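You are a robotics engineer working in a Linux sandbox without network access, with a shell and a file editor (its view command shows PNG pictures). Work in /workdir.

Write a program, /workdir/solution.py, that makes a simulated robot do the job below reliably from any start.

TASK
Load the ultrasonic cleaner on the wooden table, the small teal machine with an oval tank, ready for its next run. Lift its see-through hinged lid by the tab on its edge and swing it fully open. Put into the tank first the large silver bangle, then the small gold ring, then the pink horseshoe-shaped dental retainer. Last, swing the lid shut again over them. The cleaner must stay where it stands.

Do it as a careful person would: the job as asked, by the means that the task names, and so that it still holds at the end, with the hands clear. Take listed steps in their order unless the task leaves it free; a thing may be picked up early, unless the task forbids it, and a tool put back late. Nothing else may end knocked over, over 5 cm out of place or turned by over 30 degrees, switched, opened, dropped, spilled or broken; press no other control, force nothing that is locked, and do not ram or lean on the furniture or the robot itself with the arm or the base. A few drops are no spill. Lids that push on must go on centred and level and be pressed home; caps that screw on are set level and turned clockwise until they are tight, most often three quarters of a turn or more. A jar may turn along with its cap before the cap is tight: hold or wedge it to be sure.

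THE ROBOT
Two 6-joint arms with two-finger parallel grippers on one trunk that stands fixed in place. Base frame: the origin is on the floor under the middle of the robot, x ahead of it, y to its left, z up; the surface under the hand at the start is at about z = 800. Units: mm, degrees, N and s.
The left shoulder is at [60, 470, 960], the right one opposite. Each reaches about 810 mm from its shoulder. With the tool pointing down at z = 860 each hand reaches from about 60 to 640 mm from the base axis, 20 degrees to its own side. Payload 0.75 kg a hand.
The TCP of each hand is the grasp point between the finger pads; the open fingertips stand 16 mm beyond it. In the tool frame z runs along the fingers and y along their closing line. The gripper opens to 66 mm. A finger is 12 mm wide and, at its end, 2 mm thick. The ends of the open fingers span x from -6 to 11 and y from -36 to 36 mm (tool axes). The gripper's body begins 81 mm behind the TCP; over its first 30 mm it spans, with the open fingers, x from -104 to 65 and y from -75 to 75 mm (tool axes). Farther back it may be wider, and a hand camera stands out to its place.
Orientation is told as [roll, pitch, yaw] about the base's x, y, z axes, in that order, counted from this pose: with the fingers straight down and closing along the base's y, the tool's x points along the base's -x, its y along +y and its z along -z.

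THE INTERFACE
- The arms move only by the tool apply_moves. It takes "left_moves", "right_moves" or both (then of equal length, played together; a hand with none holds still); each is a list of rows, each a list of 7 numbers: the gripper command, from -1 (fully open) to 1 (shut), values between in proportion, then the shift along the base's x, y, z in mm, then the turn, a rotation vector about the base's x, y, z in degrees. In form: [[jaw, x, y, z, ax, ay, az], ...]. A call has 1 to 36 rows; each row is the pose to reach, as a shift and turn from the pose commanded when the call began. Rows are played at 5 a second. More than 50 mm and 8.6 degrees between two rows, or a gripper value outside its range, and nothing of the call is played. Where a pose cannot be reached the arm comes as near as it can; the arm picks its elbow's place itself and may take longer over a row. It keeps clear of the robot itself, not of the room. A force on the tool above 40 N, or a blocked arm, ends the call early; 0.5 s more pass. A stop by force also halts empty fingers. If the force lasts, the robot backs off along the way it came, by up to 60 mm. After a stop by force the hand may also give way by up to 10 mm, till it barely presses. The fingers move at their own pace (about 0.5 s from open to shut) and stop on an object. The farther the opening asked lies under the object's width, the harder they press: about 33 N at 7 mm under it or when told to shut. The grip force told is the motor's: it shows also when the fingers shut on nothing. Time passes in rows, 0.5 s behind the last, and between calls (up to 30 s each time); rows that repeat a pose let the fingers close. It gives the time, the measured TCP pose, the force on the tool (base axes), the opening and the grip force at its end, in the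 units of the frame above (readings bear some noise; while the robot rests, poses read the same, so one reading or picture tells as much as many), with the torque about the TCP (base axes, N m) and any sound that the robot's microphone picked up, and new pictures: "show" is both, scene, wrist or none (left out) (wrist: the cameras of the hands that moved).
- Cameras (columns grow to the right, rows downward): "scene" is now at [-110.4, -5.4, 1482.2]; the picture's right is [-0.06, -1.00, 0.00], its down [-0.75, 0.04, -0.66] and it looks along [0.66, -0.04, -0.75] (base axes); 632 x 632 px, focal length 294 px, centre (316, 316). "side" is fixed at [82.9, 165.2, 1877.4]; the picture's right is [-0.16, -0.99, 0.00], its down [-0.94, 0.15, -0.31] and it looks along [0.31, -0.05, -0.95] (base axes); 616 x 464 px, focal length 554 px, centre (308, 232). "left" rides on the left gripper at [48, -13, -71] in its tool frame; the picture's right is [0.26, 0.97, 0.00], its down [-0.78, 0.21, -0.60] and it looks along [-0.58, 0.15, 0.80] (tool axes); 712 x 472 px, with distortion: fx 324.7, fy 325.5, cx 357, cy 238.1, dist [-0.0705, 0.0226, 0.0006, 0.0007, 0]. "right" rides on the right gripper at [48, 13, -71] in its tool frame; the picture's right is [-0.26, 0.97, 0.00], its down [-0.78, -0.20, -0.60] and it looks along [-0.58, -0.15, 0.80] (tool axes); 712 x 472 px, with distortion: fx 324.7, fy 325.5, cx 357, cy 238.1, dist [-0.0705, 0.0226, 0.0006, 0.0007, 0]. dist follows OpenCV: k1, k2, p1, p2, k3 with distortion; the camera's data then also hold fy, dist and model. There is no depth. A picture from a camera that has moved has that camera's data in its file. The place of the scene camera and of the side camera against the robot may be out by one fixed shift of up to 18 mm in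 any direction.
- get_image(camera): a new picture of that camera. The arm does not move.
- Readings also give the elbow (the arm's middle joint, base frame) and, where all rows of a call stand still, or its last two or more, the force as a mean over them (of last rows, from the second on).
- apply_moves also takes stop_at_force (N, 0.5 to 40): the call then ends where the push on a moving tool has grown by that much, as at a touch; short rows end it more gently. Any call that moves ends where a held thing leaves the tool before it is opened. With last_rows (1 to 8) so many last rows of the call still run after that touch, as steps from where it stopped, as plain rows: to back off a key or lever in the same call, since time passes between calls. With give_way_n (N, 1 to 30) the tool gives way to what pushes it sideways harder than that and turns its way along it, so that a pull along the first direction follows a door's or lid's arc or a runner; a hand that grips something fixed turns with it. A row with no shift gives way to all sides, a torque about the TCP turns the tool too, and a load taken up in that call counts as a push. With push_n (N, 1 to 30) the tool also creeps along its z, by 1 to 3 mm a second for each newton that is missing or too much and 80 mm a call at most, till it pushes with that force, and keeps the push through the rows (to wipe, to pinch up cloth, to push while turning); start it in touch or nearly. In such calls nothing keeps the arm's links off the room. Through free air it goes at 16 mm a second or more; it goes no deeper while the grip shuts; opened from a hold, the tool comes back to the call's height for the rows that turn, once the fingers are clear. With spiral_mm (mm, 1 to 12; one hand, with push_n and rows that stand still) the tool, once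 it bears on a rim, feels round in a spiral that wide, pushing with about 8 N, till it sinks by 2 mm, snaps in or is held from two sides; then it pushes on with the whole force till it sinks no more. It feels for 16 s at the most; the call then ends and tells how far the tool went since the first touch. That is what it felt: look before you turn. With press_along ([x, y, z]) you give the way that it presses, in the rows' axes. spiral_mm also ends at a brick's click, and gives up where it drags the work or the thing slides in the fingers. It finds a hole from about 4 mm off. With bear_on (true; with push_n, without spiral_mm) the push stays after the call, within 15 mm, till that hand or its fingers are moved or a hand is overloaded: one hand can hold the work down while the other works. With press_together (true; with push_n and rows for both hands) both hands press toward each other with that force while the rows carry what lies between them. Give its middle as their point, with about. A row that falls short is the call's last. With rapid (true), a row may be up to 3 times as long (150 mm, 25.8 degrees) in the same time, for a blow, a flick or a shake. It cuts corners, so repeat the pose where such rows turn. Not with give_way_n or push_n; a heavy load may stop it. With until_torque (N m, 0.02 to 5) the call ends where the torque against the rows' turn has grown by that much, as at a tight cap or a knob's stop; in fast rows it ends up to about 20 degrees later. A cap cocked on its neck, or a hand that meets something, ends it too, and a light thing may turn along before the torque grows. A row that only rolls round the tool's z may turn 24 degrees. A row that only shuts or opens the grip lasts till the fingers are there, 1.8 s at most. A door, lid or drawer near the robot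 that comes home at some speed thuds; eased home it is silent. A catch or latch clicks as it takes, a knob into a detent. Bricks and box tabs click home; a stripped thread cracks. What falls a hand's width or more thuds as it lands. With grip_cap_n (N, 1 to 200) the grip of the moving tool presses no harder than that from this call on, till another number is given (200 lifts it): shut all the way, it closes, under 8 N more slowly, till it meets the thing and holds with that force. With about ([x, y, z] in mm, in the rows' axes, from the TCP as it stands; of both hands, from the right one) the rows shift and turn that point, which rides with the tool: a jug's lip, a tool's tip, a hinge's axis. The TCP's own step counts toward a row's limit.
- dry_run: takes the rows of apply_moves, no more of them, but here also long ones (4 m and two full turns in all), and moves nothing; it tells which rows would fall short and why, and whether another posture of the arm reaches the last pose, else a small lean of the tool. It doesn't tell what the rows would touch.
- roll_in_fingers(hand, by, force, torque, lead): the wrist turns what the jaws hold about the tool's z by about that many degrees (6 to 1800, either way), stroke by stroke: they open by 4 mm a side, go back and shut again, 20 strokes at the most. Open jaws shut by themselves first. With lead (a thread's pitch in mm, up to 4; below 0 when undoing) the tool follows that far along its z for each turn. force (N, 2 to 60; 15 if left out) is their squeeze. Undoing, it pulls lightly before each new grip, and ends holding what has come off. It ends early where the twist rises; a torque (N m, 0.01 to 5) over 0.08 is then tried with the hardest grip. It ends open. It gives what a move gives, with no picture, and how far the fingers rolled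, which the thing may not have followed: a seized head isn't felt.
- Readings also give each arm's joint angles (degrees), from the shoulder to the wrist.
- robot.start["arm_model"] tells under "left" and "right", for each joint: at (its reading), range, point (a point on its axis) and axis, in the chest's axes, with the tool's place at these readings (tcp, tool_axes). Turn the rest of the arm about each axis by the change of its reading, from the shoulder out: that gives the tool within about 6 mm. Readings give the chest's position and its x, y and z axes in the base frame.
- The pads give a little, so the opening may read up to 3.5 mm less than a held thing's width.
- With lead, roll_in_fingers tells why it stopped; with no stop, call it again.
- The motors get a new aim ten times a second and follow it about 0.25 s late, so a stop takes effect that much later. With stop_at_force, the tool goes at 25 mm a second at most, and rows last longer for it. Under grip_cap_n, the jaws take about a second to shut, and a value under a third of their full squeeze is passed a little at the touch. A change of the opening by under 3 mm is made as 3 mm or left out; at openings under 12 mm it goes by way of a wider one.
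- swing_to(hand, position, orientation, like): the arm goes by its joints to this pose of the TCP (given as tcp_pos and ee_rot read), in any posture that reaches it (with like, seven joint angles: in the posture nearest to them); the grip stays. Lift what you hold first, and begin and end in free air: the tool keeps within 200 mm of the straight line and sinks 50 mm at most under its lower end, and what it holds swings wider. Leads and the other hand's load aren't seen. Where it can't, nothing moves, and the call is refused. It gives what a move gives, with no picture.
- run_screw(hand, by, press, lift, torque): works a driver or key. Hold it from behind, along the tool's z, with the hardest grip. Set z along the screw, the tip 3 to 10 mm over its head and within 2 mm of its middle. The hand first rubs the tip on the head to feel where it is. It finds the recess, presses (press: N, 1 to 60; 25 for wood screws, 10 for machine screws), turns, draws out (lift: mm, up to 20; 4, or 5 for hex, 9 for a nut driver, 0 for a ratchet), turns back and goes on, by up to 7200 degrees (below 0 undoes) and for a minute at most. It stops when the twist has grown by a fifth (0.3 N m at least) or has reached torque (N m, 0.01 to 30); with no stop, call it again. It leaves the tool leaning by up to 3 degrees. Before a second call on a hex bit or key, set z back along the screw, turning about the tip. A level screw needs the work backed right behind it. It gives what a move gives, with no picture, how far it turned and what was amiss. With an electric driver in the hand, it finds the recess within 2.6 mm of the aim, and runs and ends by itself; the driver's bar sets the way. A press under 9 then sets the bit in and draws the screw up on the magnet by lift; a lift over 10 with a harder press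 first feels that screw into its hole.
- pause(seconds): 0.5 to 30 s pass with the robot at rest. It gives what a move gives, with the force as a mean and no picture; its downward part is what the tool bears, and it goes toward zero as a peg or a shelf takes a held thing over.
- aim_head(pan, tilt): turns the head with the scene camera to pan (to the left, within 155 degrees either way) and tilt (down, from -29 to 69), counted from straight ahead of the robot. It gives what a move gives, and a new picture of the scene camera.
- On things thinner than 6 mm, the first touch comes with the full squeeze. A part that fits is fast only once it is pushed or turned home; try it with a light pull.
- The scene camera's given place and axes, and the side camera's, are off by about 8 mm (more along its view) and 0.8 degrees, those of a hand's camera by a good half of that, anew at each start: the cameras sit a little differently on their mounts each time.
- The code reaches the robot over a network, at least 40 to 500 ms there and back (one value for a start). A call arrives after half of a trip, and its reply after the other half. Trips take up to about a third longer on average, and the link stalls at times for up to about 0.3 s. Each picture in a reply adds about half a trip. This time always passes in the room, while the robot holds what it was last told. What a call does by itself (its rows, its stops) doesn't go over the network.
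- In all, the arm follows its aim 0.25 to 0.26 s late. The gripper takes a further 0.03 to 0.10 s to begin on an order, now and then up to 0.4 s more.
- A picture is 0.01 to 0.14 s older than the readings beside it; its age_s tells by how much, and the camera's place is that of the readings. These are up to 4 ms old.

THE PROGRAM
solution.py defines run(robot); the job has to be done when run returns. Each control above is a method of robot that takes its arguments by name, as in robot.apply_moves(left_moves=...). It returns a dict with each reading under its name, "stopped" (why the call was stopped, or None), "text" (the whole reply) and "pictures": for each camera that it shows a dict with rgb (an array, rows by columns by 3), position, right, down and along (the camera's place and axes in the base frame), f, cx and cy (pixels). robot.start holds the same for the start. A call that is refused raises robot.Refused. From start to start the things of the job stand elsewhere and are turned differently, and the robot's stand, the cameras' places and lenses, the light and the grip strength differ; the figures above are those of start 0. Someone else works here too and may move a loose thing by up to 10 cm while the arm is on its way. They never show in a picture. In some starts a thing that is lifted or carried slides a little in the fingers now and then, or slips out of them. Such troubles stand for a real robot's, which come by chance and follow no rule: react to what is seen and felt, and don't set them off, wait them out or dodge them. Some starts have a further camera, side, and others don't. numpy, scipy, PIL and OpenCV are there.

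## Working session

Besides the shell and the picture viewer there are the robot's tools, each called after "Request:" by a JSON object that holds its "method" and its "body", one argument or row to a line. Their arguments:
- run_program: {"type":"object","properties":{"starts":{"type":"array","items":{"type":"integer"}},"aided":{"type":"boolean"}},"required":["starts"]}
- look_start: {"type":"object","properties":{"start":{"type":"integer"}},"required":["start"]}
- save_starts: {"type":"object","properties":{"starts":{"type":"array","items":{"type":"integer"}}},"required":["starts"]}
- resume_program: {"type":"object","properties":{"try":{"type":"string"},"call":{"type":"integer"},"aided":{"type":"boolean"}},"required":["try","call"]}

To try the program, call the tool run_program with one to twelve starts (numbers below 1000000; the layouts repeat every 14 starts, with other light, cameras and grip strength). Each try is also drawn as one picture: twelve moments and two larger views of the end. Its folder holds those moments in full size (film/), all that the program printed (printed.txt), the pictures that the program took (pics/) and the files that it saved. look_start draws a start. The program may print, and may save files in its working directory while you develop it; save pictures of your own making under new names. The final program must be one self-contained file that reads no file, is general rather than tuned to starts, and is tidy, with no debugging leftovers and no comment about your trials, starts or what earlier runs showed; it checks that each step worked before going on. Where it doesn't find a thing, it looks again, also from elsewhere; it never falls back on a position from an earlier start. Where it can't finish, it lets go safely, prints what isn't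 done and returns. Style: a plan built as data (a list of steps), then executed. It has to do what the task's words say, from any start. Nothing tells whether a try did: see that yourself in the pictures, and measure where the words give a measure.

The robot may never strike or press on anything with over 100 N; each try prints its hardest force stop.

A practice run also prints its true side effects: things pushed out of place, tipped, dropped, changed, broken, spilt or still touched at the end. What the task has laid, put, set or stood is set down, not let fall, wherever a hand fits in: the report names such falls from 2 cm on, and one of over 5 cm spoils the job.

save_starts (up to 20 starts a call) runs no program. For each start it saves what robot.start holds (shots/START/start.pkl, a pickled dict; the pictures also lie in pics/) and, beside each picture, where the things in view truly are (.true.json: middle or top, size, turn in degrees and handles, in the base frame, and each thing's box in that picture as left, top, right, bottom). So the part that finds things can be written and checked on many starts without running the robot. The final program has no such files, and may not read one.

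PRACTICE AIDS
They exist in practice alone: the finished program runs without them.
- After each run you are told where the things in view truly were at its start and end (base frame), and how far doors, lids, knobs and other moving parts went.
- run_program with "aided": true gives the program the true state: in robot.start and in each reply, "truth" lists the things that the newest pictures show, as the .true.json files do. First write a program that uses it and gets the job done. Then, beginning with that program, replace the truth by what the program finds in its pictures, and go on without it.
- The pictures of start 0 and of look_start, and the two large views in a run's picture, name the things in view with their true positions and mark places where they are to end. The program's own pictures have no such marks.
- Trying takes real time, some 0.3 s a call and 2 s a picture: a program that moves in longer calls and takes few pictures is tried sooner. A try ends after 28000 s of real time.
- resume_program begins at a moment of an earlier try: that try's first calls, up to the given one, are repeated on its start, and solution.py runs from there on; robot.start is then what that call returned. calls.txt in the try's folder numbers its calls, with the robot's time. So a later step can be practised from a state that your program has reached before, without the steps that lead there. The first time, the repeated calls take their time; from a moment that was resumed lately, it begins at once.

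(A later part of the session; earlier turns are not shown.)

```bash
cd /workdir && wc -l src/* dev/*.py && cat build.sh && cat src/a_geo.py src/b_arm.py
```

```text
    87 src/a_geo.py
   188 src/b_arm.py
   313 src/c_vis.py
   189 src/d_room.py
   146 src/d_things.py
   217 src/e_plan.py
   365 src/f_hand.py
    41 src/g_run.py
    55 dev/ba.py
    26 dev/base.py
     6 dev/cmp.py
    31 dev/dbg.py
    28 dev/e1.py
    38 dev/e2.py
    56 dev/e3.py
    26 dev/e4.py
    29 dev/e5.py
    16 dev/e6.py
    44 dev/e7.py
    72 dev/fba.py
    57 dev/hooks.py
    24 dev/kin.py
    26 dev/lagfit.py
     5 dev/lagshow.py
     6 dev/load.py
    15 dev/ovl.py
     8 dev/showlog.py
     9 dev/sub.py
    16 dev/t_crop.py
    24 dev/t_det.py
    18 dev/t_det2.py
    13 dev/t_lid.py
    15 dev/t_one.py
    17 dev/t_pick.py
    12 dev/t_plan.py
    25 dev/t_scene.py
     9 dev/t_search.py
     7 dev/t_tab.py
    26 dev/t_tank.py
    99 dev/vis0.py
  2404 total
#!/bin/sh
cd /workdir
if [ "$1" = final ]; then cat src/*.py > solution.py; else cat src/*.py dev/dbg.py dev/hooks.py > solution.py; fi
python3 -c "import ast;ast.parse(open('solution.py').read())"
import cv2
import numpy as np
from scipy.spatial import cKDTree
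from scipy.spatial.transform import Rotation


class Trouble(Exception):
    """A step could not be done."""


# ---------------------------------------------------------------- geometry (mm, degrees)

inv, norm = np.linalg.inv, np.linalg.norm
UP = np.array([0.0, 0.0, 1.0])
TOOL_DOWN = np.diag([-1.0, 1.0, -1.0])


def turn(vector):
    """Rotation matrix of a rotation vector."""
    return Rotation.from_rotvec(np.array(vector, float), degrees=True).as_matrix()


def turn_vector(matrix):
    return Rotation.from_matrix(matrix).as_rotvec(degrees=True)


def about(axis, angle):
    """Rotation matrices about a coordinate axis, for one angle or an array of them."""
    a = np.radians(np.asarray(angle, float))
    i, j = (axis + 1) % 3, (axis + 2) % 3
    R = np.zeros(a.shape + (3, 3))
    R[..., axis, axis] = 1
    R[..., i, i] = R[..., j, j] = np.cos(a)
    R[..., j, i], R[..., i, j] = np.sin(a), -np.sin(a)
    return R


def pose(R=np.eye(3), p=(0, 0, 0)):
    R, p = np.asarray(R, float), np.asarray(p, float)
    T = np.zeros(np.broadcast_shapes(R.shape[:-2], p.shape[:-1]) + (4, 4))
    T[..., :3, :3], T[..., :3, 3], T[..., 3, 3] = R, p, 1
    return T


def apply(T, points):
    """Points carried by a pose; an array of poses gives one set of points for each."""
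    points = np.asarray(points, float)
    if points.ndim == 1:
        return T[..., :3, :3] @ points + T[..., :3, 3]
    return points @ np.swapaxes(T[..., :3, :3], -1, -2) + T[..., None, :3, 3]


def nudge(x, centre=np.zeros(3)):
    """The motion that shifts by x[:3] and turns by x[3:] about a centre."""
    R = turn(x[3:6])
    return pose(R, x[:3] + centre - R @ centre)


def axes_matrix(*columns):
    u, _, v = np.linalg.svd(np.array(columns, float).T)
    return u @ v


def grid(*axes):
    """All combinations of the given values, one flat array for each axis."""
    return [g.ravel() for g in np.meshgrid(*[np.asarray(a, float) for a in axes], indexing="ij")]


def heading(vector):
    return np.degrees(np.arctan2(vector[..., 1], vector[..., 0]))


def wrap(angle):
    return (angle + 180) % 360 - 180


def oval(a, b, z, centre=(0, 0), n=48):
    t = np.arange(n) * 2 * np.pi / n
    return np.stack([centre[0] + a * np.cos(t), centre[1] + b * np.sin(t), np.full(n, float(z))], 1)


def rounded_box(low, high, radius):
    low, high = np.array(low) + radius, np.array(high) - radius
    u, v = np.radians(grid(np.linspace(0, 90, 5), np.linspace(0, 90, 5)))
    octant = radius * np.stack([np.cos(u) * np.cos(v), np.sin(u) * np.cos(v), np.sin(v)], 1)
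    corners = np.stack(grid([-1, 1], [-1, 1], [-1, 1]), 1)
    return np.concatenate([np.where(c > 0, high, low) + octant * c for c in corners])


# ---------------------------------------------------------------- the arms

UPPER_ARM, FOREARM, HAND, SHOULDER_BEND = 305.9, 300.0, 200.0, 11.3
JOINT_LOW = np.array([-170.0, -98, 22, -165, 14, -168])
JOINT_HIGH = np.array([170.0, 64, 165, 165, 120, 168])
JOINT_FRICTION = np.array([0.21, 1.14, 0.46, 0.19, 0.27, 0.2])
JOINT_SLACK = np.array([0.04, 0.05, 0.06, 0.15, 0.1, 0.3])
JOINT_JITTER = np.array([0.08, 0.2, 0.35, 0.15, 0.35, 0.2])
JAW_OPEN = 66.0
FINGERTIP = np.array([2.5, 0.0, 16.5])


def easing(n):
    """Shares of a way for n even steps, the last of them split so that the arm comes to rest softly."""
    return np.r_[1:n, [n - 0.35] * (n > 1), n][:, None] / n


class Arm:
    """One arm. Its poses and joints are the true ones as far as they are known: readings plus offsets."""

    def __init__(self, robot, side):
        self.robot, self.side = robot, side
        self.sign = 1 if side == "right" else -1
        model = robot.start["arm_model"][side]
        self.shoulder = np.array(robot.start["chest position"]) + model["point"][1]
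        self.offsets = np.zeros(6)
        self.mount, self.mount_share, self.measured = None, 0.0, False
        self.opening, self.load, self.held = JAW_OPEN, None, None
        self.shunned = []
        self.read(robot.start)
        self.command = self.reading.copy()
        self.lag = np.stack([np.zeros(6), JOINT_FRICTION], 1)
        self.lag_doubt = np.array([np.diag([0.5 ** 2, (0.2 * f) ** 2]) for f in JOINT_FRICTION])
        self.way = np.zeros(6)

    def links(self, q):
        """Elbow, wrist and tool pose at these joint angles."""
        q = np.asarray(q, float)
        waist = about(2, self.sign * q[..., 0])
        elbow = self.shoulder + UPPER_ARM * (waist @ about(1, q[..., 1] + SHOULDER_BEND))[..., 2]
        forearm = waist @ about(1, q[..., 1] + q[..., 2])
        wrist = elbow + FOREARM * forearm[..., 2]
        R = forearm @ about(2, self.sign * q[..., 3]) @ about(1, q[..., 4]) @ about(2, self.sign * q[..., 5])
        return elbow, wrist, pose(R, wrist + HAND * R[..., 2])

    def forward(self, q):
        return self.links(q)[2]

    def inverse(self, T):
        """Joint angles for tool poses; a pose out of reach gives the stretched arm."""
        w = T[..., :3, 3] - HAND * T[..., :3, 2] - self.shoulder
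        d = norm(w, axis=-1)

        def corner(near, far):
            return np.degrees(np.arccos(np.clip((near ** 2 + d ** 2 - far ** 2) / (2 * near * d), -1, 1)))

        slope = np.degrees(np.arccos(w[..., 2] / d))
        shoulder = slope - corner(UPPER_ARM, FOREARM) - SHOULDER_BEND
        forearm = slope + corner(FOREARM, UPPER_ARM)
        M = np.swapaxes(about(2, heading(w)) @ about(1, forearm), -1, -2) @ T[..., :3, :3]
        roll, spin = heading(M[..., 2]), np.degrees(np.arctan2(M[..., 2, 1], -M[..., 2, 0]))
        bend = np.degrees(np.arccos(np.clip(M[..., 2, 2], -1, 1)))
        return np.stack([self.sign * heading(w), shoulder, forearm - shoulder,
                         self.sign * roll, bend, self.sign * spin], -1)

    @staticmethod
    def room(q):
        """How many degrees the tightest joint has left."""
        return np.minimum(q - JOINT_LOW, JOINT_HIGH - q).min(-1)

    @property
    def joints(self):
        return self.motors + self.offsets

    @property
    def pose(self):
        return self.forward(self.joints)

    def read(self, reply):
        R = Rotation.from_euler("xyz", reply[self.side + "_ee_rot"], degrees=True).as_matrix()
        self.reading = pose(R @ TOOL_DOWN, reply[self.side + "_tcp_pos"])
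        self.motors = self.inverse(self.reading)
        self.width = reply[self.side + "_grip_width"]
        self.reply = reply

    def play(self, targets, **options):
        """Send commanded poses as rows, adding rows between those that lie too far apart."""
        jaw = float(np.clip(1 - 2 * self.opening / JAW_OPEN, -1, 1))
        poses = [self.command]
        for T in targets:
            last = poses[-1]
            shift, spin = T[:3, 3] - last[:3, 3], turn_vector(T[:3, :3] @ last[:3, :3].T)
            n = int(max(norm(shift) / 46, norm(spin) / 7.5)) + 1
            poses += [pose(turn(spin * k / n) @ last[:3, :3], last[:3, 3] + shift * k / n) for k in range(1, n + 1)]
        poses = poses[1:]
        while poses:
            spins = [turn_vector(T[:3, :3] @ self.command[:3, :3].T) for T in poses[:36]]
            count = next((k for k, spin in enumerate(spins) if norm(spin) > 75), len(spins))
            rows = [[jaw, *map(float, T[:3, 3] - self.command[:3, 3]), *map(float, spin)]
                    for T, spin in zip(poses[:count], spins)]
            self.read(self.robot.apply_moves(**{self.side + "_moves": rows}, **options))
            self.command, poses = poses[count - 1], poses[count:]
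            if self.reply["stopped"] or "out of reach" in self.reply["text"]:
                self.anchor()
                return False
        return True

    def anchor(self):
        """Command the present pose outright, since rows only tell changes of the commanded pose."""
        self.way[:] = 0
        self.command = self.lead(self.motors)
        angles = Rotation.from_matrix(self.command[:3, :3] @ TOOL_DOWN).as_euler("xyz", degrees=True)
        self.read(self.robot.swing_to(hand=self.side, position=self.command[:3, 3].tolist(), orientation=angles.tolist(),
                                      like=list(self.reply[self.side + "_joint angles"])))

    def sag(self, q):
        """How far gravity takes each joint past its command."""
        elbow, _, T = self.links(q)
        outward = about(2, self.sign * q[0])[:, 0]
        levers = (T[:3, 3] - [self.shoulder, elbow]) @ outward
        return np.r_[0, levers * [0.0034, 0.0018] - [0.4, 0.2], 0, 0, 0]

    def lead(self, q):
        """The pose to command for these motor angles: each joint is led by as much as holds it back."""
        return self.forward(q - self.sag(q) - self.lag[:, 0] + self.way * self.lag[:, 1])

    def follow(self, path, learn=True, **options):
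        """Pass through joint angles, one row each."""
        began, at, targets = self.motors, self.motors.copy(), []
        for q in np.atleast_2d(path) - self.offsets:
            moving = np.abs(q - at) > JOINT_SLACK
            self.way = np.where(moving, np.sign(q - at), 0.7 * self.way)
            at = np.where(moving, q, at)
            targets.append(self.lead(at))
        if not self.play(targets, **options):
            return False
        if learn:
            self.learn_lag(np.abs(self.motors - began).sum())
        return True

    def learn_lag(self, travel):
        """Update each joint's bias and friction from how far it stayed behind its command."""
        behind = self.motors - self.inverse(self.command) - self.sag(self.motors)
        self.lag_doubt[:, 0, 0] += (0.03 + 0.002 * travel) ** 2
        for j in np.flatnonzero(np.abs(self.way) == 1):
            h = np.array([1.0, -self.way[j]])
            gain = self.lag_doubt[j] @ h / (h @ self.lag_doubt[j] @ h + JOINT_JITTER[j] ** 2)
            self.lag[j] += gain * (behind[j] - h @ self.lag[j])
            self.lag_doubt[j] -= np.outer(gain, h @ self.lag_doubt[j])
        self.lag[:, 1] = np.clip(self.lag[:, 1], 0.6 * JOINT_FRICTION, 1.7 * JOINT_FRICTION)

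    def line(self, target, step, start=None):
        """Joint angles along the straight line to a pose."""
        start = self.pose if start is None else start
        shift, spin = target[:3, 3] - start[:3, 3], turn_vector(target[:3, :3] @ start[:3, :3].T)
        n = int(max(norm(shift) / step, norm(spin) / (0.4 * step))) + 1
        t = easing(n)
        return self.inverse(pose(turn(spin * t) @ start[:3, :3], start[:3, 3] + shift * t))

    def miss(self, target):
        return apply(target, FINGERTIP) - apply(self.pose, FINGERTIP)

    def reach(self, target, step, within, tries=6):
        """Go straight to a pose and correct until the fingertips are there. Gives the distance that is left."""
        for _ in range(tries):
            if not self.follow(self.line(target, step)):
                return np.inf
            left = norm(self.miss(target))
            if left < within:
                break
        return left

    def ease(self):
        """Stop pushing: command the joints to where they stand."""
        self.way[:] = 0
        self.play([self.lead(self.motors)] * 2)

    def open(self, opening):
        if opening != self.opening:
            self.opening, self.load, self.held = opening, None, None
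            self.play([self.command] * 4)

    def grip(self, force):
        self.opening = 0.0
        self.play([self.command] * 7, grip_cap_n=force)
        return self.width
```

```bash
cd /workdir && cat src/c_vis.py
```

```text
# ---------------------------------------------------------------- pictures

class View:
    """A picture without lens distortion, and the camera's pose in the base frame."""

    def __init__(self, picture):
        rgb = picture["rgb"]
        self.focal = np.array([picture["f"], picture.get("fy", picture["f"])])
        self.centre = np.array([picture["cx"], picture["cy"]])
        self.size = np.array(rgb.shape[1::-1])
        if "dist" in picture:
            K = np.array([[self.focal[0], 0, self.centre[0]], [0, self.focal[1], self.centre[1]], [0, 0, 1]])
            maps = cv2.initUndistortRectifyMap(K, np.array(picture["dist"], float), None, K,
                                               rgb.shape[1::-1], cv2.CV_32FC1)
            rgb = cv2.remap(rgb, *maps, cv2.INTER_CUBIC, borderMode=cv2.BORDER_REPLICATE)
        self.rgb = rgb.astype(np.float32)
        self.pose = pose(axes_matrix(picture["right"], picture["down"], picture["along"]), picture["position"])
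        smooth = cv2.GaussianBlur(self.rgb, (0, 0), 0.8)
        self.light = smooth.mean(2)
        self.blue = np.log((smooth[..., 2] + 25) / (smooth[..., 0] + 25))
        self.hidden = np.zeros(rgb.shape[:2], np.float32)

    def pixels(self, points):
        """Pixels of points given in the camera's frame."""
        return points[..., :2] / np.maximum(points[..., 2:], 5) * self.focal + self.centre

    def project(self, points):
        return self.pixels(apply(inv(self.pose), points))

    def inside(self, pixels, border=0):
        return ((pixels >= border) & (pixels <= self.size - 1 - border)).all(-1)

    @staticmethod
    def sample(image, pixels):
        """Image values at a two-dimensional array of pixels."""
        pixels = pixels.astype(np.float32)
        return cv2.remap(image, pixels[..., 0], pixels[..., 1], cv2.INTER_LINEAR, borderMode=cv2.BORDER_REPLICATE)


def fill_hull(image, pixels, value):
    hull = cv2.convexHull(np.round(np.clip(pixels, -5e3, 5e3) * 8).astype(np.int32))
    cv2.fillConvexPoly(image, hull, value, shift=3)


def in_front(points, near=20):
    """The corners of a convex body in the camera's frame, with what lies behind the camera cut off."""
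    front, back = points[points[:, 2] > near], points[points[:, 2] <= near]
    a, b = front[::len(front) // 30 + 1, None], back[::len(back) // 30 + 1]
    return np.concatenate([front, (a + (b - a) * (a[..., 2:] - near) / (a[..., 2:] - b[:, 2:])).reshape(-1, 3)])


def hull_samples(view, points, spacing):
    """Evenly spaced samples on the outline of a convex body: their pixels, outward normals and places."""
    uv = view.pixels(points)
    first = cv2.convexHull(uv.astype(np.float32), returnPoints=False)[:, 0]
    second = np.roll(first, -1)
    edge = uv[second] - uv[first]
    length = norm(edge, axis=1) + 1e-9
    ends = np.r_[0, np.cumsum(length)]
    along = np.arange(spacing / 2, min(ends[-1], 30000), spacing)
    k = np.searchsorted(ends, along) - 1
    t = ((along - ends[k]) / length[k])[:, None]
    a, b = points[first[k]], points[second[k]]
    t_space = t * a[:, 2:] / (t * a[:, 2:] + (1 - t) * b[:, 2:])
    normal = edge[k, ::-1] * [1, -1] / length[k, None]
    pixel = uv[first[k]] + edge[k] * t
    keep = view.inside(pixel, 5)
    return pixel[keep], normal[keep], (a + (b - a) * t_space)[keep]


def profiles(view, images, pixels, normals, reach):
    """For each image, the values one pixel before and behind the places along each normal."""
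    s = np.arange(-reach - 1, reach + 1.01, 0.5)
    line = pixels[:, None] + s[:, None] * normals[:, None]
    values = [view.sample(image, line) for image in images]
    return s[2:-2], [(v[:, :-4], v[:, 4:]) for v in values]


def best_peak(s, score, reach):
    """Place and height of the strongest nearby peak in each row."""
    peak = np.zeros(score.shape, bool)
    peak[:, 1:-1] = (score[:, 1:-1] >= score[:, :-2]) & (score[:, 1:-1] >= score[:, 2:])
    k = np.argmax(np.sqrt(np.maximum(score, 0)) * np.exp(-0.5 * (s / reach) ** 2) * peak, 1)
    row, k = np.arange(len(score)), np.clip(k, 1, len(s) - 2)
    a, b, c = score[row, k - 1], score[row, k], score[row, k + 1]
    fine = np.clip(0.5 * (a - c) / np.minimum(a - 2 * b + c, -1e-6), -0.5, 0.5)
    return s[k] + 0.5 * fine, b * peak[row, k] * (a > 0) * (c > 0)


def solve(residuals, x, sigma, weights, scale, rounds=3):
    """Robust Gauss-Newton steps on x, which is expected within sigma of zero. Gives x and its covariance."""
    for _ in range(rounds):
        r = residuals(x)
        J = np.stack([(residuals(x + 0.02 * e) - r) / 0.02 for e in np.eye(len(x))], 1)
        w = weights / (1 + (r / scale) ** 2)
        H = J.T @ (J * w[:, None]) + np.diag(1 / sigma ** 2)
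        x = x - np.linalg.solve(H, J.T @ (w * r) + x / sigma ** 2)
    return x, inv(H)


# ---------------------------------------------------------------- the fingers in the hand's camera

# Cross-sections of a finger: z, then its span in x and, from the pad outward, in y.
FINGER = [(16.6, -2.4, 7.5, 0.0, 1.8), (-20.0, -15.2, 15.0, 3.4, 17.4), (-40.0, -23.0, 22.0, 4.0, 25.0),
          (-51.0, -28.0, 28.0, 5.0, 27.0), (-70.0, -28.0, 22.0, 5.0, 27.0)]


def finger_corners(side, width, sections):
    return np.array([[x, side * (width / 2 + y), z] for z, *span in sections for x in span[:2] for y in span[2:]])


def hide_fingers(view, mount, width):
    for side in (1, -1):
        for k in range(len(FINGER) - 1):
            corners = finger_corners(side, width, FINGER[k:k + 2])
            fill_hull(view.hidden, view.pixels(apply(inv(mount), corners)), 1)
    view.hidden = cv2.dilate(view.hidden, np.ones((11, 11), np.uint8))


def fit_mount(views, width, told):
    """The camera's true pose on the tool, from the outlines of the dark fingers; and the share that fits."""
    x, sigma = np.zeros(6), np.array([5, 5, 5, 0.3, 0.3, 0.3])
    for reach in (45, 35, 25, 15, 8, 5, 3, 3):
        to_camera = inv(nudge(x, told[:3, 3]) @ told)
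        found = []
        for view, side in [(view, side) for view in views for side in (1, -1)]:
            corners = apply(to_camera, finger_corners(side, width, FINGER[:2]))
            pixel, normal, place = hull_samples(view, corners, 3)
            place = apply(inv(to_camera), place)
            s, [(inner, outer)] = profiles(view, [view.light], pixel, normal, reach)
            still_finger = np.maximum.accumulate(np.pad(inner, ((0, 0), (3, 0)))[:, :-3], 1) < 110
            shift, height = best_peak(s, (outer - inner) * still_finger, 2 * reach)
            weight = np.clip((height - 8) / 15, 0, 1) * (place[:, 2] > -19)
            found.append((place, pixel + shift[:, None] * normal, normal, weight))
        place, edge, normal, weight = map(np.concatenate, zip(*found))

        def residuals(x):
            return ((views[0].pixels(apply(inv(nudge(x, told[:3, 3]) @ told), place)) - edge) * normal).sum(1)

        x = solve(residuals, x, sigma, weight, reach / 5)[0]
    share = (weight * (np.abs(residuals(x)) < 0.8)).sum() / (place[:, 2] > -19).sum()
    return nudge(x, told[:3, 3]) @ told, share


# ---------------------------------------------------------------- the cleaner
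# Its frame: origin on the table under the middle of its base, y from the tab toward the hinge.

TANK_MIDDLE = np.array([0.0, 15.3])
TANK_OUTER, TANK_INNER = np.array([92.7, 60.2]), np.array([84.0, 52.0])
BASE_TOP, TANK_FLOOR, TANK_RIM = 55.0, 60.0, 110.0
CLEANER_MIDDLE = np.array([0.0, 0.0, 90.0])
HINGE = np.array([0.0, 79.0, 113.0])
LID_OPEN = 100.0
TAB_WIDTH = 31.0

# Convex parts: corner points, and how blue each looks (the table counts as 0).
PARTS = {
    "base": (rounded_box([-93.7, -84.2, 2], [93.7, 79.3, BASE_TOP], 14.2), 3),
    "button": (np.concatenate([oval(10.1, 10.1, z, (45, -65), 16) for z in (BASE_TOP, 62)]), 1),
    "hinge": (rounded_box([-19.7, 70, 70], [19.7, 85.6, 109.1], 1), 1),
    "tank": (np.concatenate([oval(*TANK_OUTER, z, TANK_MIDDLE) for z in (BASE_TOP, 108)]), 1),
    "lid": (np.concatenate([oval(91.5 * k, 59.5 * k, z, TANK_MIDDLE) for k, z in ((1, 114.4), (0.6, 116))]), 2),
    "tab": (rounded_box([-15.8, -57.6, 112.8], [15.8, -40.9, 116.3], 1), 3),
}
LID_PARTS = ("lid", "tab")


def lid_pose(angle):
    """Carries points of the shut lid to where they are when it is open by this angle."""
    R = about(0, -np.asarray(angle, float))
    return pose(R, HINGE - R @ HINGE)


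def paint_cleaner(view, T, angle, image):
    """Paint part numbers, far parts first, for the cleaner at pose T in the camera's frame."""
    eye = inv(T)[:3, 3]
    behind = {"hinge": eye[1] < 72, "button": (eye[:2] - [45, -65]) @ [0.35, -0.93] < -15}
    names = ["base", *[n for n in behind if behind[n]], "tank", *[n for n in behind if not behind[n]], *LID_PARTS]
    bodies = [in_front(apply(T @ lid_pose(angle * (name in LID_PARTS)), PARTS[name][0])) for name in names]
    names, bodies = [name for name, body in zip(names, bodies) if len(body)], [body for body in bodies if len(body)]
    for k, body in enumerate(bodies):
        fill_hull(image, view.pixels(body), k + 1)
    return names, bodies, np.array([0] + [PARTS[name][1] for name in names])


def cleaner_edges(view, T, angle, reach):
    """The visible outline of the cleaner's parts, and the edges found within reach of it."""
    labels = np.zeros(view.light.shape, np.uint8)
    names, bodies, blueness = paint_cleaner(view, T, angle, labels)
    if not names:
        return None
    outline = []
    for k, (name, body) in enumerate(zip(names, bodies), 1):
        pixel, normal, place = hull_samples(view, body, 2 if name in ("tab", "button") else 4)
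        inner, outer, at = [tuple(np.round(pixel + d * normal).astype(int).T[::-1]) for d in (-2, 2, 0)]
        keep = (labels[inner] == k) & (labels[outer] < k) & (view.hidden[at] == 0)
        on_lid = name in LID_PARTS
        place = apply(inv(T @ lid_pose(angle * on_lid)), place)
        sign = np.sign(blueness[k] - blueness[labels[outer]])
        outline.append([a[keep] for a in (pixel, normal, place, sign, np.full(len(keep), name))])
    pixel, normal, place, sign, part = map(np.concatenate, zip(*outline))
    if len(pixel) < 30:
        return None
    s, (blue, light, hidden) = profiles(view, [view.blue, view.light, view.hidden], pixel, normal, reach)
    d_blue = blue[0] - blue[1]
    d_light = np.abs(light[0] - light[1]) / (0.5 * (light[0] + light[1]) + 60)
    expected = d_blue * sign[:, None]
    score = np.where(sign[:, None] != 0, expected + 0.5 * d_light * (expected > 0), 0.6 * (np.abs(d_blue) + d_light))
    shift, height = best_peak(s, score * (hidden[0] + hidden[1] == 0), reach)
    return place, part, pixel + shift[:, None] * normal, normal, np.clip((height - 0.03) / 0.1, 0, 1), shift


class Sighting:
    """The cleaner's pose in a camera's frame and its lid's angle, fitted to the edges in one picture."""

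    def __init__(self, view, guess, angle, doubt, reaches):
        """doubt: how many mm and degrees the guessed pose, and how many degrees the lid's angle, may be off."""
        x, sigma = np.zeros(7), np.array([doubt[0]] * 3 + [doubt[1]] * 3 + [doubt[2]])
        centre = apply(guess, CLEANER_MIDDLE)
        self.pose, self.angle = guess, angle
        self.share = self.count = self.tab_share = self.lid_share = self.ntab = 0
        for reach in reaches:
            edges = cleaner_edges(view, self.pose, self.angle, reach)
            if edges is None:
                return
            place, part, edge, normal, weight, _ = edges
            on_lid = np.isin(part, LID_PARTS)

            def residuals(x):
                points = np.where(on_lid[:, None], apply(lid_pose(angle + x[6]), place), place)
                return ((view.pixels(apply(nudge(x, centre) @ guess, points)) - edge) * normal).sum(1)

            x, self.doubt = solve(residuals, x, sigma, weight * min(0.15, 1.5 / reach), reach / 5)
            self.pose, self.angle = nudge(x, centre) @ guess, angle + x[6]
        fits = (np.abs(residuals(x)) < 1.2) & (weight > 0.15)
        self.share, self.count = fits.mean(), int(fits.sum())
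        self.tab_share, self.lid_share = [fits[part == name].sum() / max((part == name).sum(), 20)
                                          for name in ("tab", "lid")]
        self.ntab=(part=='tab').sum()


def aim_at_cleaner(view, T, angle, reach=18):
    """Turn a rough pose in the camera's frame so that the cleaner's shape covers the bluest patch nearby.

    Gives that pose and how well it matches."""
    labels = np.zeros(view.light.shape, np.uint8)
    blueness = paint_cleaner(view, T, angle, labels)[2]

    def small(image):
        return cv2.resize(image.astype(np.float32), None, fx=0.25, fy=0.25, interpolation=cv2.INTER_AREA)

    shape = small(np.minimum(blueness[labels], 2))
    near = cv2.dilate((shape > 0).astype(np.uint8), np.ones((15, 15), np.uint8)) > 0
    if not near.any():
        return T, 0.0
    shape = np.where(near, shape - shape[near].mean(), 0).astype(np.float32)
    blue = np.clip(view.blue, -0.9, 0.4)
    blue = small((blue - blue[view.hidden == 0].mean()) * (1 - view.hidden))
    _, match, _, peak = cv2.minMaxLoc(cv2.matchTemplate(np.pad(blue, reach), shape, cv2.TM_CCORR))
    right, down = np.degrees((np.array(peak) - reach) * 4 / view.focal)
    return pose(turn([-down, right, 0])) @ T, match / (norm(shape) + 1e-6)


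FINE_FIT = (6, 2, 4), (12, 8, 6, 4, 3, 3)
ROUGH_FIT = (20, 6, 4), (24, 24, 16, 12, 8, 6, 4, 3, 3)


def best_sighting(sightings):
    return max(sightings, key=lambda seen: seen.share * seen.count)


def search_cleaner(view, place, angle):
    """The best sighting of a cleaner that stands on the table near a place, turned any way."""
    eye, guesses = view.pose[:3, 3], []
    for yaw in range(0, 360, 15):
        T = pose(about(2, yaw), place)
        for reach in (40, 8):
            aimed, match = aim_at_cleaner(view, inv(view.pose) @ T, angle, reach)
            ray = apply(view.pose @ aimed, CLEANER_MIDDLE) - eye
            T[:2, 3] = eye[:2] + ray[:2] * (place[2] + CLEANER_MIDDLE[2] - eye[2]) / min(ray[2], -1)
        guesses.append((match, T))
    guesses.sort(key=lambda guess: -guess[0])
    return best_sighting(Sighting(view, inv(view.pose) @ T, angle, *ROUGH_FIT) for _, T in guesses[:8])


def sight_near(view, T, angle):
    """The best sighting of a cleaner that is believed at pose T."""
    guess = inv(view.pose) @ T
    seen = Sighting(view, guess, angle, *FINE_FIT)
    if seen.share < 0.7:
        other = Sighting(view, aim_at_cleaner(view, guess, angle)[0], angle, *ROUGH_FIT)
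        if other.share * other.count > 1.25 * seen.share * seen.count:
            return other
    return seen


def sight_anyhow(view, T, angle):
    """The same from a picture of the whole cleaner, even if it or its lid has been moved."""
    seen = sight_near(view, T, angle)
    if not seen.clear:
        guess = seen.pose if seen.share > 0.45 else inv(view.pose) @ T
        seen = best_sighting([seen, *[Sighting(view, guess, other, *FINE_FIT) for other in range(0, 101, 10)]])
    if not seen.clear:
        seen = best_sighting([seen, search_cleaner(view, T[:3, 3], angle)])
    return seen


def hide_cleaner(view, T, angle):
    labels = np.zeros(view.light.shape, np.uint8)
    paint_cleaner(view, inv(view.pose) @ T, angle, labels)
    view.hidden = np.maximum(view.hidden, cv2.dilate(labels, np.ones((5, 5), np.uint8)) > 0)
```

```bash
cd /workdir && cat src/d_room.py src/d_things.py
```

```text
# ---------------------------------------------------------------- free space

TABLE = 800.0

# Boxes round the gripper's body and cameras, in the tool frame.
BODY = [([-30, -75, -100], [30, 75, -78]), ([-104, -25, -132], [-40, 25, -95]),
        ([30, -24, -95], [65, 24, -68]), ([-34, -34, -200], [34, 34, -105])]


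def box_surface(low, high, spacing):
    points = np.stack(grid(*[np.linspace(a, b, int((b - a) / spacing) + 2) for a, b in zip(low, high)]), 1)
    return points[((points == low) | (points == high)).any(1)]


BODY_POINTS = np.concatenate([box_surface(low, high, 24) for low, high in BODY])


def finger_points(opening, up_to=FINGER[0][0]):
    """Points along the fingers' edges, from their roots up to a given z."""
    table = np.array(FINGER)[::-1]
    sections = [[z] + [np.interp(z, table[:, 0], column) for column in table.T[1:]]
                for z in np.linspace(table[0, 0], up_to, 9)]
    return np.concatenate([finger_corners(side, opening, sections) for side in (1, -1)])


def tips(opening):
    return np.concatenate([finger_corners(side, opening, [FINGER[0], (9.0, -5, 9, 1, 5)]) for side in (1, -1)])


def beyond(*gaps):
    """Signed distance from a body that is the overlap of slabs, given the distances from each."""
    gaps = np.stack(np.broadcast_arrays(*gaps))
    return np.sqrt((np.maximum(gaps, 0) ** 2).sum(0)) + np.minimum(gaps.max(0), 0)


def box_gap(p, low, high):
    return beyond(*[np.maximum(low[k] - p[..., k], p[..., k] - high[k]) for k in range(3)])


def oval_gap(p, radii):
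    x, y = p[..., 0] - TANK_MIDDLE[0], p[..., 1] - TANK_MIDDLE[1] + 1e-6
    k = np.hypot(x / radii[0], y / radii[1])
    return (k - 1) * k / np.hypot(x / radii[0] ** 2, y / radii[1] ** 2)


def cleaner_gap(p, lid):
    """Distance of points in the cleaner's frame from all of it but the tank's floor, with the lid at an angle."""
    z = p[..., 2]
    base = box_gap(p, [-94, -85, 0], [94, 86, BASE_TOP + 7])
    tank = beyond(oval_gap(p, TANK_OUTER), z - TANK_RIM)
    hollow = oval_gap(p, TANK_INNER)
    p = apply(inv(lid_pose(lid)), p)
    cover = beyond(oval_gap(p, TANK_OUTER), np.abs(p[..., 2] - 114) - 3)
    tab = box_gap(p, [-16, -58, 112], [16, -40, 117])
    return np.minimum(np.maximum(np.minimum(base, tank), -hollow), np.minimum(cover, tab))


def tool_axes(bearing, pitch, spin=0):
    """Fingers leaning by pitch toward a bearing; without spin the hand's camera looks that way too."""
    return about(2, bearing) @ about(1, -np.asarray(pitch, float)) @ about(2, spin) @ TOOL_DOWN


def holding(R, place, point=FINGERTIP):
    """Tool poses with axes R that bring a point of the tool to a place."""
    return pose(R, place - R @ np.asarray(point, float))


def backed(T, distance):
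    return T @ pose(p=np.multiply.outer(distance, -UP))


def raised(T, height):
    return pose(p=np.multiply.outer(height, UP)) @ T


def short(value, wanted):
    return np.maximum(wanted - value, 0)


def strain(room):
    """The cost of having this many degrees left in the tightest joint."""
    return 1.5 * short(room, 10) + 30 * short(room, 0)


def squeeze(gap):
    """The cost of passing a thing this closely."""
    return short(gap, 18) + 4 * short(gap, 8) + 30 * short(gap, 3)


def cheapest(cost, ranges, random, count=1500, rounds=6):
    """The cheapest parameters within their ranges and their cost, by sampling ever closer round the best ones."""
    low, high = np.array(ranges, float).T
    x = random.uniform(low, high, (2 * count, len(low)))
    for share in np.linspace(0, 1, rounds + 1):
        costs = cost(x.T)
        order = np.argsort(costs)
        best = x[order[:int(80 * 0.06 ** share)]]
        steps = random.normal(size=(count // 3, len(low))) * (high - low) * 0.08 * 0.12 ** share
        steps *= random.random(steps.shape) < 0.6
        x = np.clip(np.concatenate([best, best[random.integers(len(best), size=len(steps))] + steps]), low, high)
    return best[0], costs[order[0]]


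# ---------------------------------------------------------------- what is known of the scene

class Scene:
    """The cleaner's pose, its lid's angle and the arms' joint offsets, kept up to date by a Kalman filter."""

    OFFSET_DOUBT = np.array([0.5, 0.7, 0.7, 1.5, 1.5, 2.5])

    def __init__(self, arms):
        self.arms = arms
        self.cleaner, self.lid = None, 0.0
        self.doubt = np.diag(np.r_[np.zeros(7), self.OFFSET_DOUBT, self.OFFSET_DOUBT] ** 2)
        self.last_motors = [arm.motors for arm in arms]
        self.lying, self.loaded = {}, {}
        self.dark_spots = np.zeros((0, 3))

    def contents(self):
        """Points, in the cleaner's frame, along the things in the tank."""
        return np.concatenate([np.zeros((0, 3))] + [apply(T, thing.wire) for thing, T in self.loaded.items()])

    def clutter(self, thing):
        """Points of all else that lies on the table."""
        others = [apply(T, other.wire) for other, T in self.lying.items() if other is not thing]
        return np.concatenate(others + [self.dark_spots])

    def set_cleaner(self, place, yaw):
        self.cleaner = pose(about(2, yaw), [place[0], place[1], TABLE])
        self.doubt[:6], self.doubt[:, :6] = 0, 0
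        self.doubt[:6, :6] = np.diag(np.array([30, 30, 2, 1.5, 1.5, 15]) ** 2)

    def loosen(self, mm, lid=0):
        """Allow for the cleaner and its lid having been moved."""
        self.doubt[:7, :7] += np.diag(np.r_[mm * np.array([1, 1, 0.1, 0.05, 0.05, 0.7]), lid] ** 2)

    def correct(self, arm, residuals, noise):
        """Take in a measurement: residuals(cleaner's pose, lid's angle, tool's pose) is zero but for this noise."""
        k = self.arms.index(arm)
        own = np.arange(6) + 7 + 6 * k
        travel = min(norm(arm.motors - self.last_motors[k]), 60)
        self.doubt[own, own] += 0.03 ** 2 + 0.0006 * travel
        self.last_motors[k] = arm.motors
        centre = apply(self.cleaner, CLEANER_MIDDLE)

        def f(x):
            return residuals(nudge(x[:6], centre) @ self.cleaner, self.lid + x[6], arm.forward(arm.joints + x[own]))

        x = np.zeros(19)
        for _ in range(3):
            r = f(x)
            J = np.stack([(f(x + 0.02 * e) - r) / 0.02 for e in np.eye(19)], 1)
            gain = self.doubt @ J.T @ inv(J @ self.doubt @ J.T + noise)
            x = gain @ (J @ x - r)
        self.doubt -= gain @ J @ self.doubt
        self.cleaner, self.lid = nudge(x[:6], centre) @ self.cleaner, np.clip(self.lid + x[6], 0, LID_OPEN)
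        for other, change in zip(self.arms, x[7:].reshape(2, 6)):
            other.offsets = other.offsets + change

    def take_sighting(self, arm, sighting):
        def residuals(cleaner, lid, tool):
            T = inv(tool @ arm.mount) @ cleaner
            return np.r_[apply(T, CLEANER_MIDDLE) - apply(sighting.pose, CLEANER_MIDDLE),
                         turn_vector(T[:3, :3] @ sighting.pose[:3, :3].T), lid - sighting.angle]

        surprise = residuals(self.cleaner, self.lid, arm.pose)
        moved = norm(surprise[:3]) + 2 * norm(surprise[3:6])
        self.loosen(moved * (moved > (20 if arm.measured else 60)), surprise[6] * (abs(surprise[6]) > 5))
        self.correct(arm, residuals, sighting.doubt + np.diag([0.4 ** 2] * 3 + [0.25 ** 2] * 4))

    def take_touch(self, arm):
        """Take in that the arm's fingertips rest on the table."""
        corners = tips(arm.width)
        self.correct(arm, lambda _, __, tool: apply(tool, corners)[:, 2].min(keepdims=True) - TABLE, np.eye(1) * 0.7)

    def gap(self, points, lid=None, floor=TABLE):
        """Distance of points from the table, the robot's own plate and the cleaner."""
        gap = np.minimum(points[..., 2] - floor, np.maximum(points[..., 0] - 200, points[..., 2] - TABLE - 60))
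        if self.cleaner is None:
            return gap
        return np.minimum(gap, cleaner_gap(apply(inv(self.cleaner), points), self.lid if lid is None else lid))

    def clearance(self, arm, q, points, lid=None, floor=TABLE):
        """For each set of joint angles, the least distance of the arm and these tool points from anything."""
        elbow, wrist, T = arm.links(q)
        forearm = elbow[..., None, :] + np.linspace(0, 1, 7)[:, None] * (wrist - elbow)[..., None, :]
        return np.minimum(self.gap(apply(T, points), lid, floor).min(-1), self.gap(forearm, lid).min(-1) - 50)


# ---------------------------------------------------------------- the things to load

class Thing:
    """A flat ring or arc. Its frame lies under the arc's centre; an open arc bulges toward y."""

    def __init__(self, name, radii, span, wall, height, by_wall, colourful, cue):
        """cue: how much a spot looks like the thing, given how much lighter, bluer and greener it is than around."""
        self.name, self.radii, self.span, self.cue = name, np.array(radii), span, cue
        self.wall, self.height, self.by_wall, self.colourful = wall, height, by_wall, colourful
        self.grip_width = wall if by_wall else 2 * radii[0] + wall
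        self.grip_range = (0, 360) if span == 360 else (40, span - 40)
        self.wire, self.outward = self.arc(np.linspace(0, span, 24 if by_wall else 12, endpoint=span < 360))
        self.underside = self.wire * [1, 1, 0]
        self.middle = self.wire.mean(0)

    def arc(self, angle):
        """Points along the middle of the wall, and the outward directions there."""
        unit = np.stack([np.cos(np.radians(angle)), np.sin(np.radians(angle)), 0 * angle], -1)
        outward = unit / np.r_[self.radii, 1]
        return unit * np.r_[self.radii, 0] + self.height / 2 * UP, outward / norm(outward, axis=-1, keepdims=True)

    def grasp(self, angle, flip, pitch):
        """Tool poses in the thing's frame that close across the wall, the fingertips on the table."""
        place, outward = self.arc(angle)
        R = tool_axes(heading(outward) + np.where(flip > 0, 90, -90), pitch)
        toward_low_corner = 5 * np.sign(pitch) * (1 - np.exp(-np.abs(pitch) / 18))
        T = holding(R, place * self.by_wall) @ pose(p=np.multiply.outer(toward_low_corner, [-1, 0, 0]))
        return raised(T, -apply(T, finger_corners(1, 0, FINGER[:1]))[..., 2].min(-1))


def more(value):
    return np.maximum(value, 0)


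BANGLE = Thing("silver bangle", (28.3, 28.3), 360, 7.0, 7.0, True, 0.25,
               lambda light, blue, green: more(blue) + 0.5 * np.abs(light))
RING = Thing("gold ring", (9.2, 9.2), 360, 4.0, 4.0, False, 0.5,
             lambda light, blue, green: more(0.6 * more(-light) - blue))
RETAINER = Thing("dental retainer", (24.5, 28.0), 180, 10.0, 10.0, True, 0.75,
                 lambda light, blue, green: 1.5 * more(-green))
THINGS = (BANGLE, RING, RETAINER)
PICK_PLAY, RELEASE_PLAY = 22.0, 11.0


class TopView:
    """A picture laid flat, at 1 mm a pixel, on the xy plane of a frame, with its colours against their surroundings."""

    def __init__(self, view, frame, reach, allowed=None):
        self.frame, self.reach = frame, reach
        steps = np.arange(-reach, reach + 1.0)
        self.points = apply(frame, np.stack([*np.meshgrid(steps, steps), np.zeros((len(steps),) * 2)], -1))
        seen = apply(inv(view.pose), self.points)
        pixels = view.pixels(seen)
        self.valid = view.inside(pixels, 3) & (seen[..., 2] > 30) & (view.sample(view.hidden, pixels) == 0)
        if allowed is not None:
            self.valid &= allowed(self.points)
        r, g, b = np.moveaxis(np.log(view.sample(view.rgb, pixels).clip(0) + 25), -1, 0)
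        self.colours = np.stack([(r + g + b) / 3 - 4.5, b - r, g - (r + b) / 2], -1)
        weight = self.valid[..., None] + np.float32(1e-6)
        mean = cv2.blur(self.colours * weight, (41, 41)) / cv2.blur(weight, (41, 41))[..., None]
        filled = np.where(self.valid[..., None], self.colours, mean)
        around = cv2.medianBlur((128.5 + 100 * filled).clip(0, 255).astype(np.uint8), 41)
        self.contrast = (self.colours - (around - 128.0) / 100) * self.valid[..., None]
        dy, dx = np.gradient(cv2.GaussianBlur(filled.astype(np.float32), (0, 0), 0.6), axis=(0, 1))
        inner = cv2.erode(self.valid.astype(np.uint8), np.ones((5, 5), np.uint8))
        energy, along, across = [cv2.GaussianBlur(product.sum(-1) * inner, (0, 0), 1.3)
                                 for product in (dx * dx + dy * dy, dx * dx - dy * dy, 2 * dx * dy)]
        grain = 3 * np.median(energy[inner > 0]) + 1e-6 if inner.any() else 1
        self.edges = np.stack([along, across], -1) / (energy + grain)[..., None]

    def match(self, thing, cue, x, y, yaw):
        """For each placing of a thing, how well its wall stands out in colour and how well the edges run along it."""
        T = pose(about(2, yaw), np.stack([x, y, 0 * x], -1) + self.reach)
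        across = np.array([-0.5, -0.3, 0, 0.3, 0.5]) * thing.wall + [-2.5, 0, 0, 0, 2.5]
        pixels = apply(T, (thing.wire[:, None] + across[:, None] * thing.outward[:, None]).reshape(-1, 3))[..., :2]
        samples = View.sample(np.dstack([cue, self.valid, self.edges]).astype(np.float32), pixels)
        value, valid, cosine, sine = np.moveaxis(samples.reshape(len(x), -1, 5, 4), -1, 0)
        ridge = value[..., 1:4].mean(-1) - value[..., [0, 4]].max(-1)
        double = 2 * np.radians(heading(thing.outward) + yaw[:, None])
        edge = cosine[..., 1:4].mean(-1) * np.cos(double) + sine[..., 1:4].mean(-1) * np.sin(double)
        valid = valid[..., 1:4].min(-1)
        score = thing.colourful * ridge / (np.abs(ridge) + 0.06) + (1 - thing.colourful) * edge
        score = np.sort(score * valid + 0.25 * (1 - valid), 1)
        return 0.6 * score.mean(1) + 0.4 * score[:, :score.shape[1] // 2].mean(1)

    def find(self, thing, random, tries=5):
        """The most likely pose of a thing whose wall's middle lies in this plane, and its score from 0 to 1."""
        cue = cv2.GaussianBlur(thing.cue(*np.moveaxis(self.contrast, -1, 0)).astype(np.float32), (0, 0), 0.7)
        size = int(thing.radii.max() + thing.wall + 4)
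        y, x = np.mgrid[-size:size + 1, -size:size + 1]
        off, double = np.abs(np.hypot(x, y) - thing.radii.mean()) - thing.wall / 2, 2 * np.arctan2(y, x)
        wall, beside = [(mask / mask.sum()) for mask in (off < 0, (off > 1) & (off < 5))]
        layers = [(2 * thing.colourful * cue / (cue + 0.15), wall - beside),
                  ((1 - thing.colourful) * self.edges[..., 0], wall * np.cos(double)),
                  ((1 - thing.colourful) * self.edges[..., 1], wall * np.sin(double))]
        rough = sum(cv2.filter2D(image, -1, kernel, borderType=cv2.BORDER_CONSTANT) for image, kernel in layers)
        found = []
        for _ in range(tries):
            peak = cv2.minMaxLoc(rough)[3]
            cv2.circle(rough, peak, 10, -1, -1)
            play = (3, 0) if thing.span == 360 else (7, 180)
            ranges = [(p - self.reach - play[0], p - self.reach + play[0]) for p in peak] + [(-play[1], play[1])]
            found.append(cheapest(lambda x: -self.match(thing, cue, *x), ranges, random, 100 + 3 * play[1], 4))
        (x, y, yaw), cost = min(found, key=lambda f: f[1])
        return self.frame @ pose(about(2, yaw), [x, y, -thing.height / 2]), -cost

    def dark_spots(self):
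        """Places far darker than the wood."""
        light, valid = self.colours[::3, ::3, 0], self.valid[::3, ::3]
        return self.points[::3, ::3][valid & (light < np.median(light[valid]) - 0.75)]


def table_view(view, thing, centre, reach):
    def on_table(p):
        return (p[..., 0] > 240) & (np.abs(p[..., 1]) < 400)

    return TopView(view, pose(p=[centre[0], centre[1], TABLE + thing.height / 2]), reach, on_table)


def tank_view(view, thing, cleaner):
    eye = apply(inv(cleaner), view.pose[:3, 3])

    def through_mouth(p):
        p = apply(inv(cleaner), p)
        at_rim = p + (eye - p) * (TANK_RIM - p[..., 2:]) / (eye[2] - p[..., 2:])
        return (oval_gap(p, TANK_INNER) < 2) & (oval_gap(at_rim, TANK_INNER) < -2)

    return TopView(view, cleaner @ pose(p=[*TANK_MIDDLE, TANK_FLOOR + thing.height / 2]), 95, through_mouth)


def cleaner_places(view):
    """Places on the table with a blue patch of the cleaner's size, the likeliest first."""
    top = TopView(view, pose(p=[500, 0, TABLE + 70]), 447)
    blue = cv2.resize(top.colours[..., 1].astype(np.float32), None, fx=0.2, fy=0.2, interpolation=cv2.INTER_AREA)
    points = top.points[2::5, 2::5]
    off = np.abs(points[..., :2] - [500, 0])
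    blue = np.clip(blue - np.median(blue[(off < [180, 120]).all(-1)]) - 0.1, 0, 0.3)
    radius = 5 * np.hypot(*np.mgrid[-32:33, -32:33])
    patch, around = [mask / mask.sum() for mask in (radius < 95, (radius > 125) & (radius < 160))]
    score = np.where((off < [260, 320]).all(-1), cv2.filter2D(blue, -1, patch - around), -1)
    for _ in range(3):
        peak = cv2.minMaxLoc(score)[3]
        cv2.circle(score, peak, 30, -1, -1)
        yield np.r_[points[peak[1], peak[0], :2], TABLE]
```

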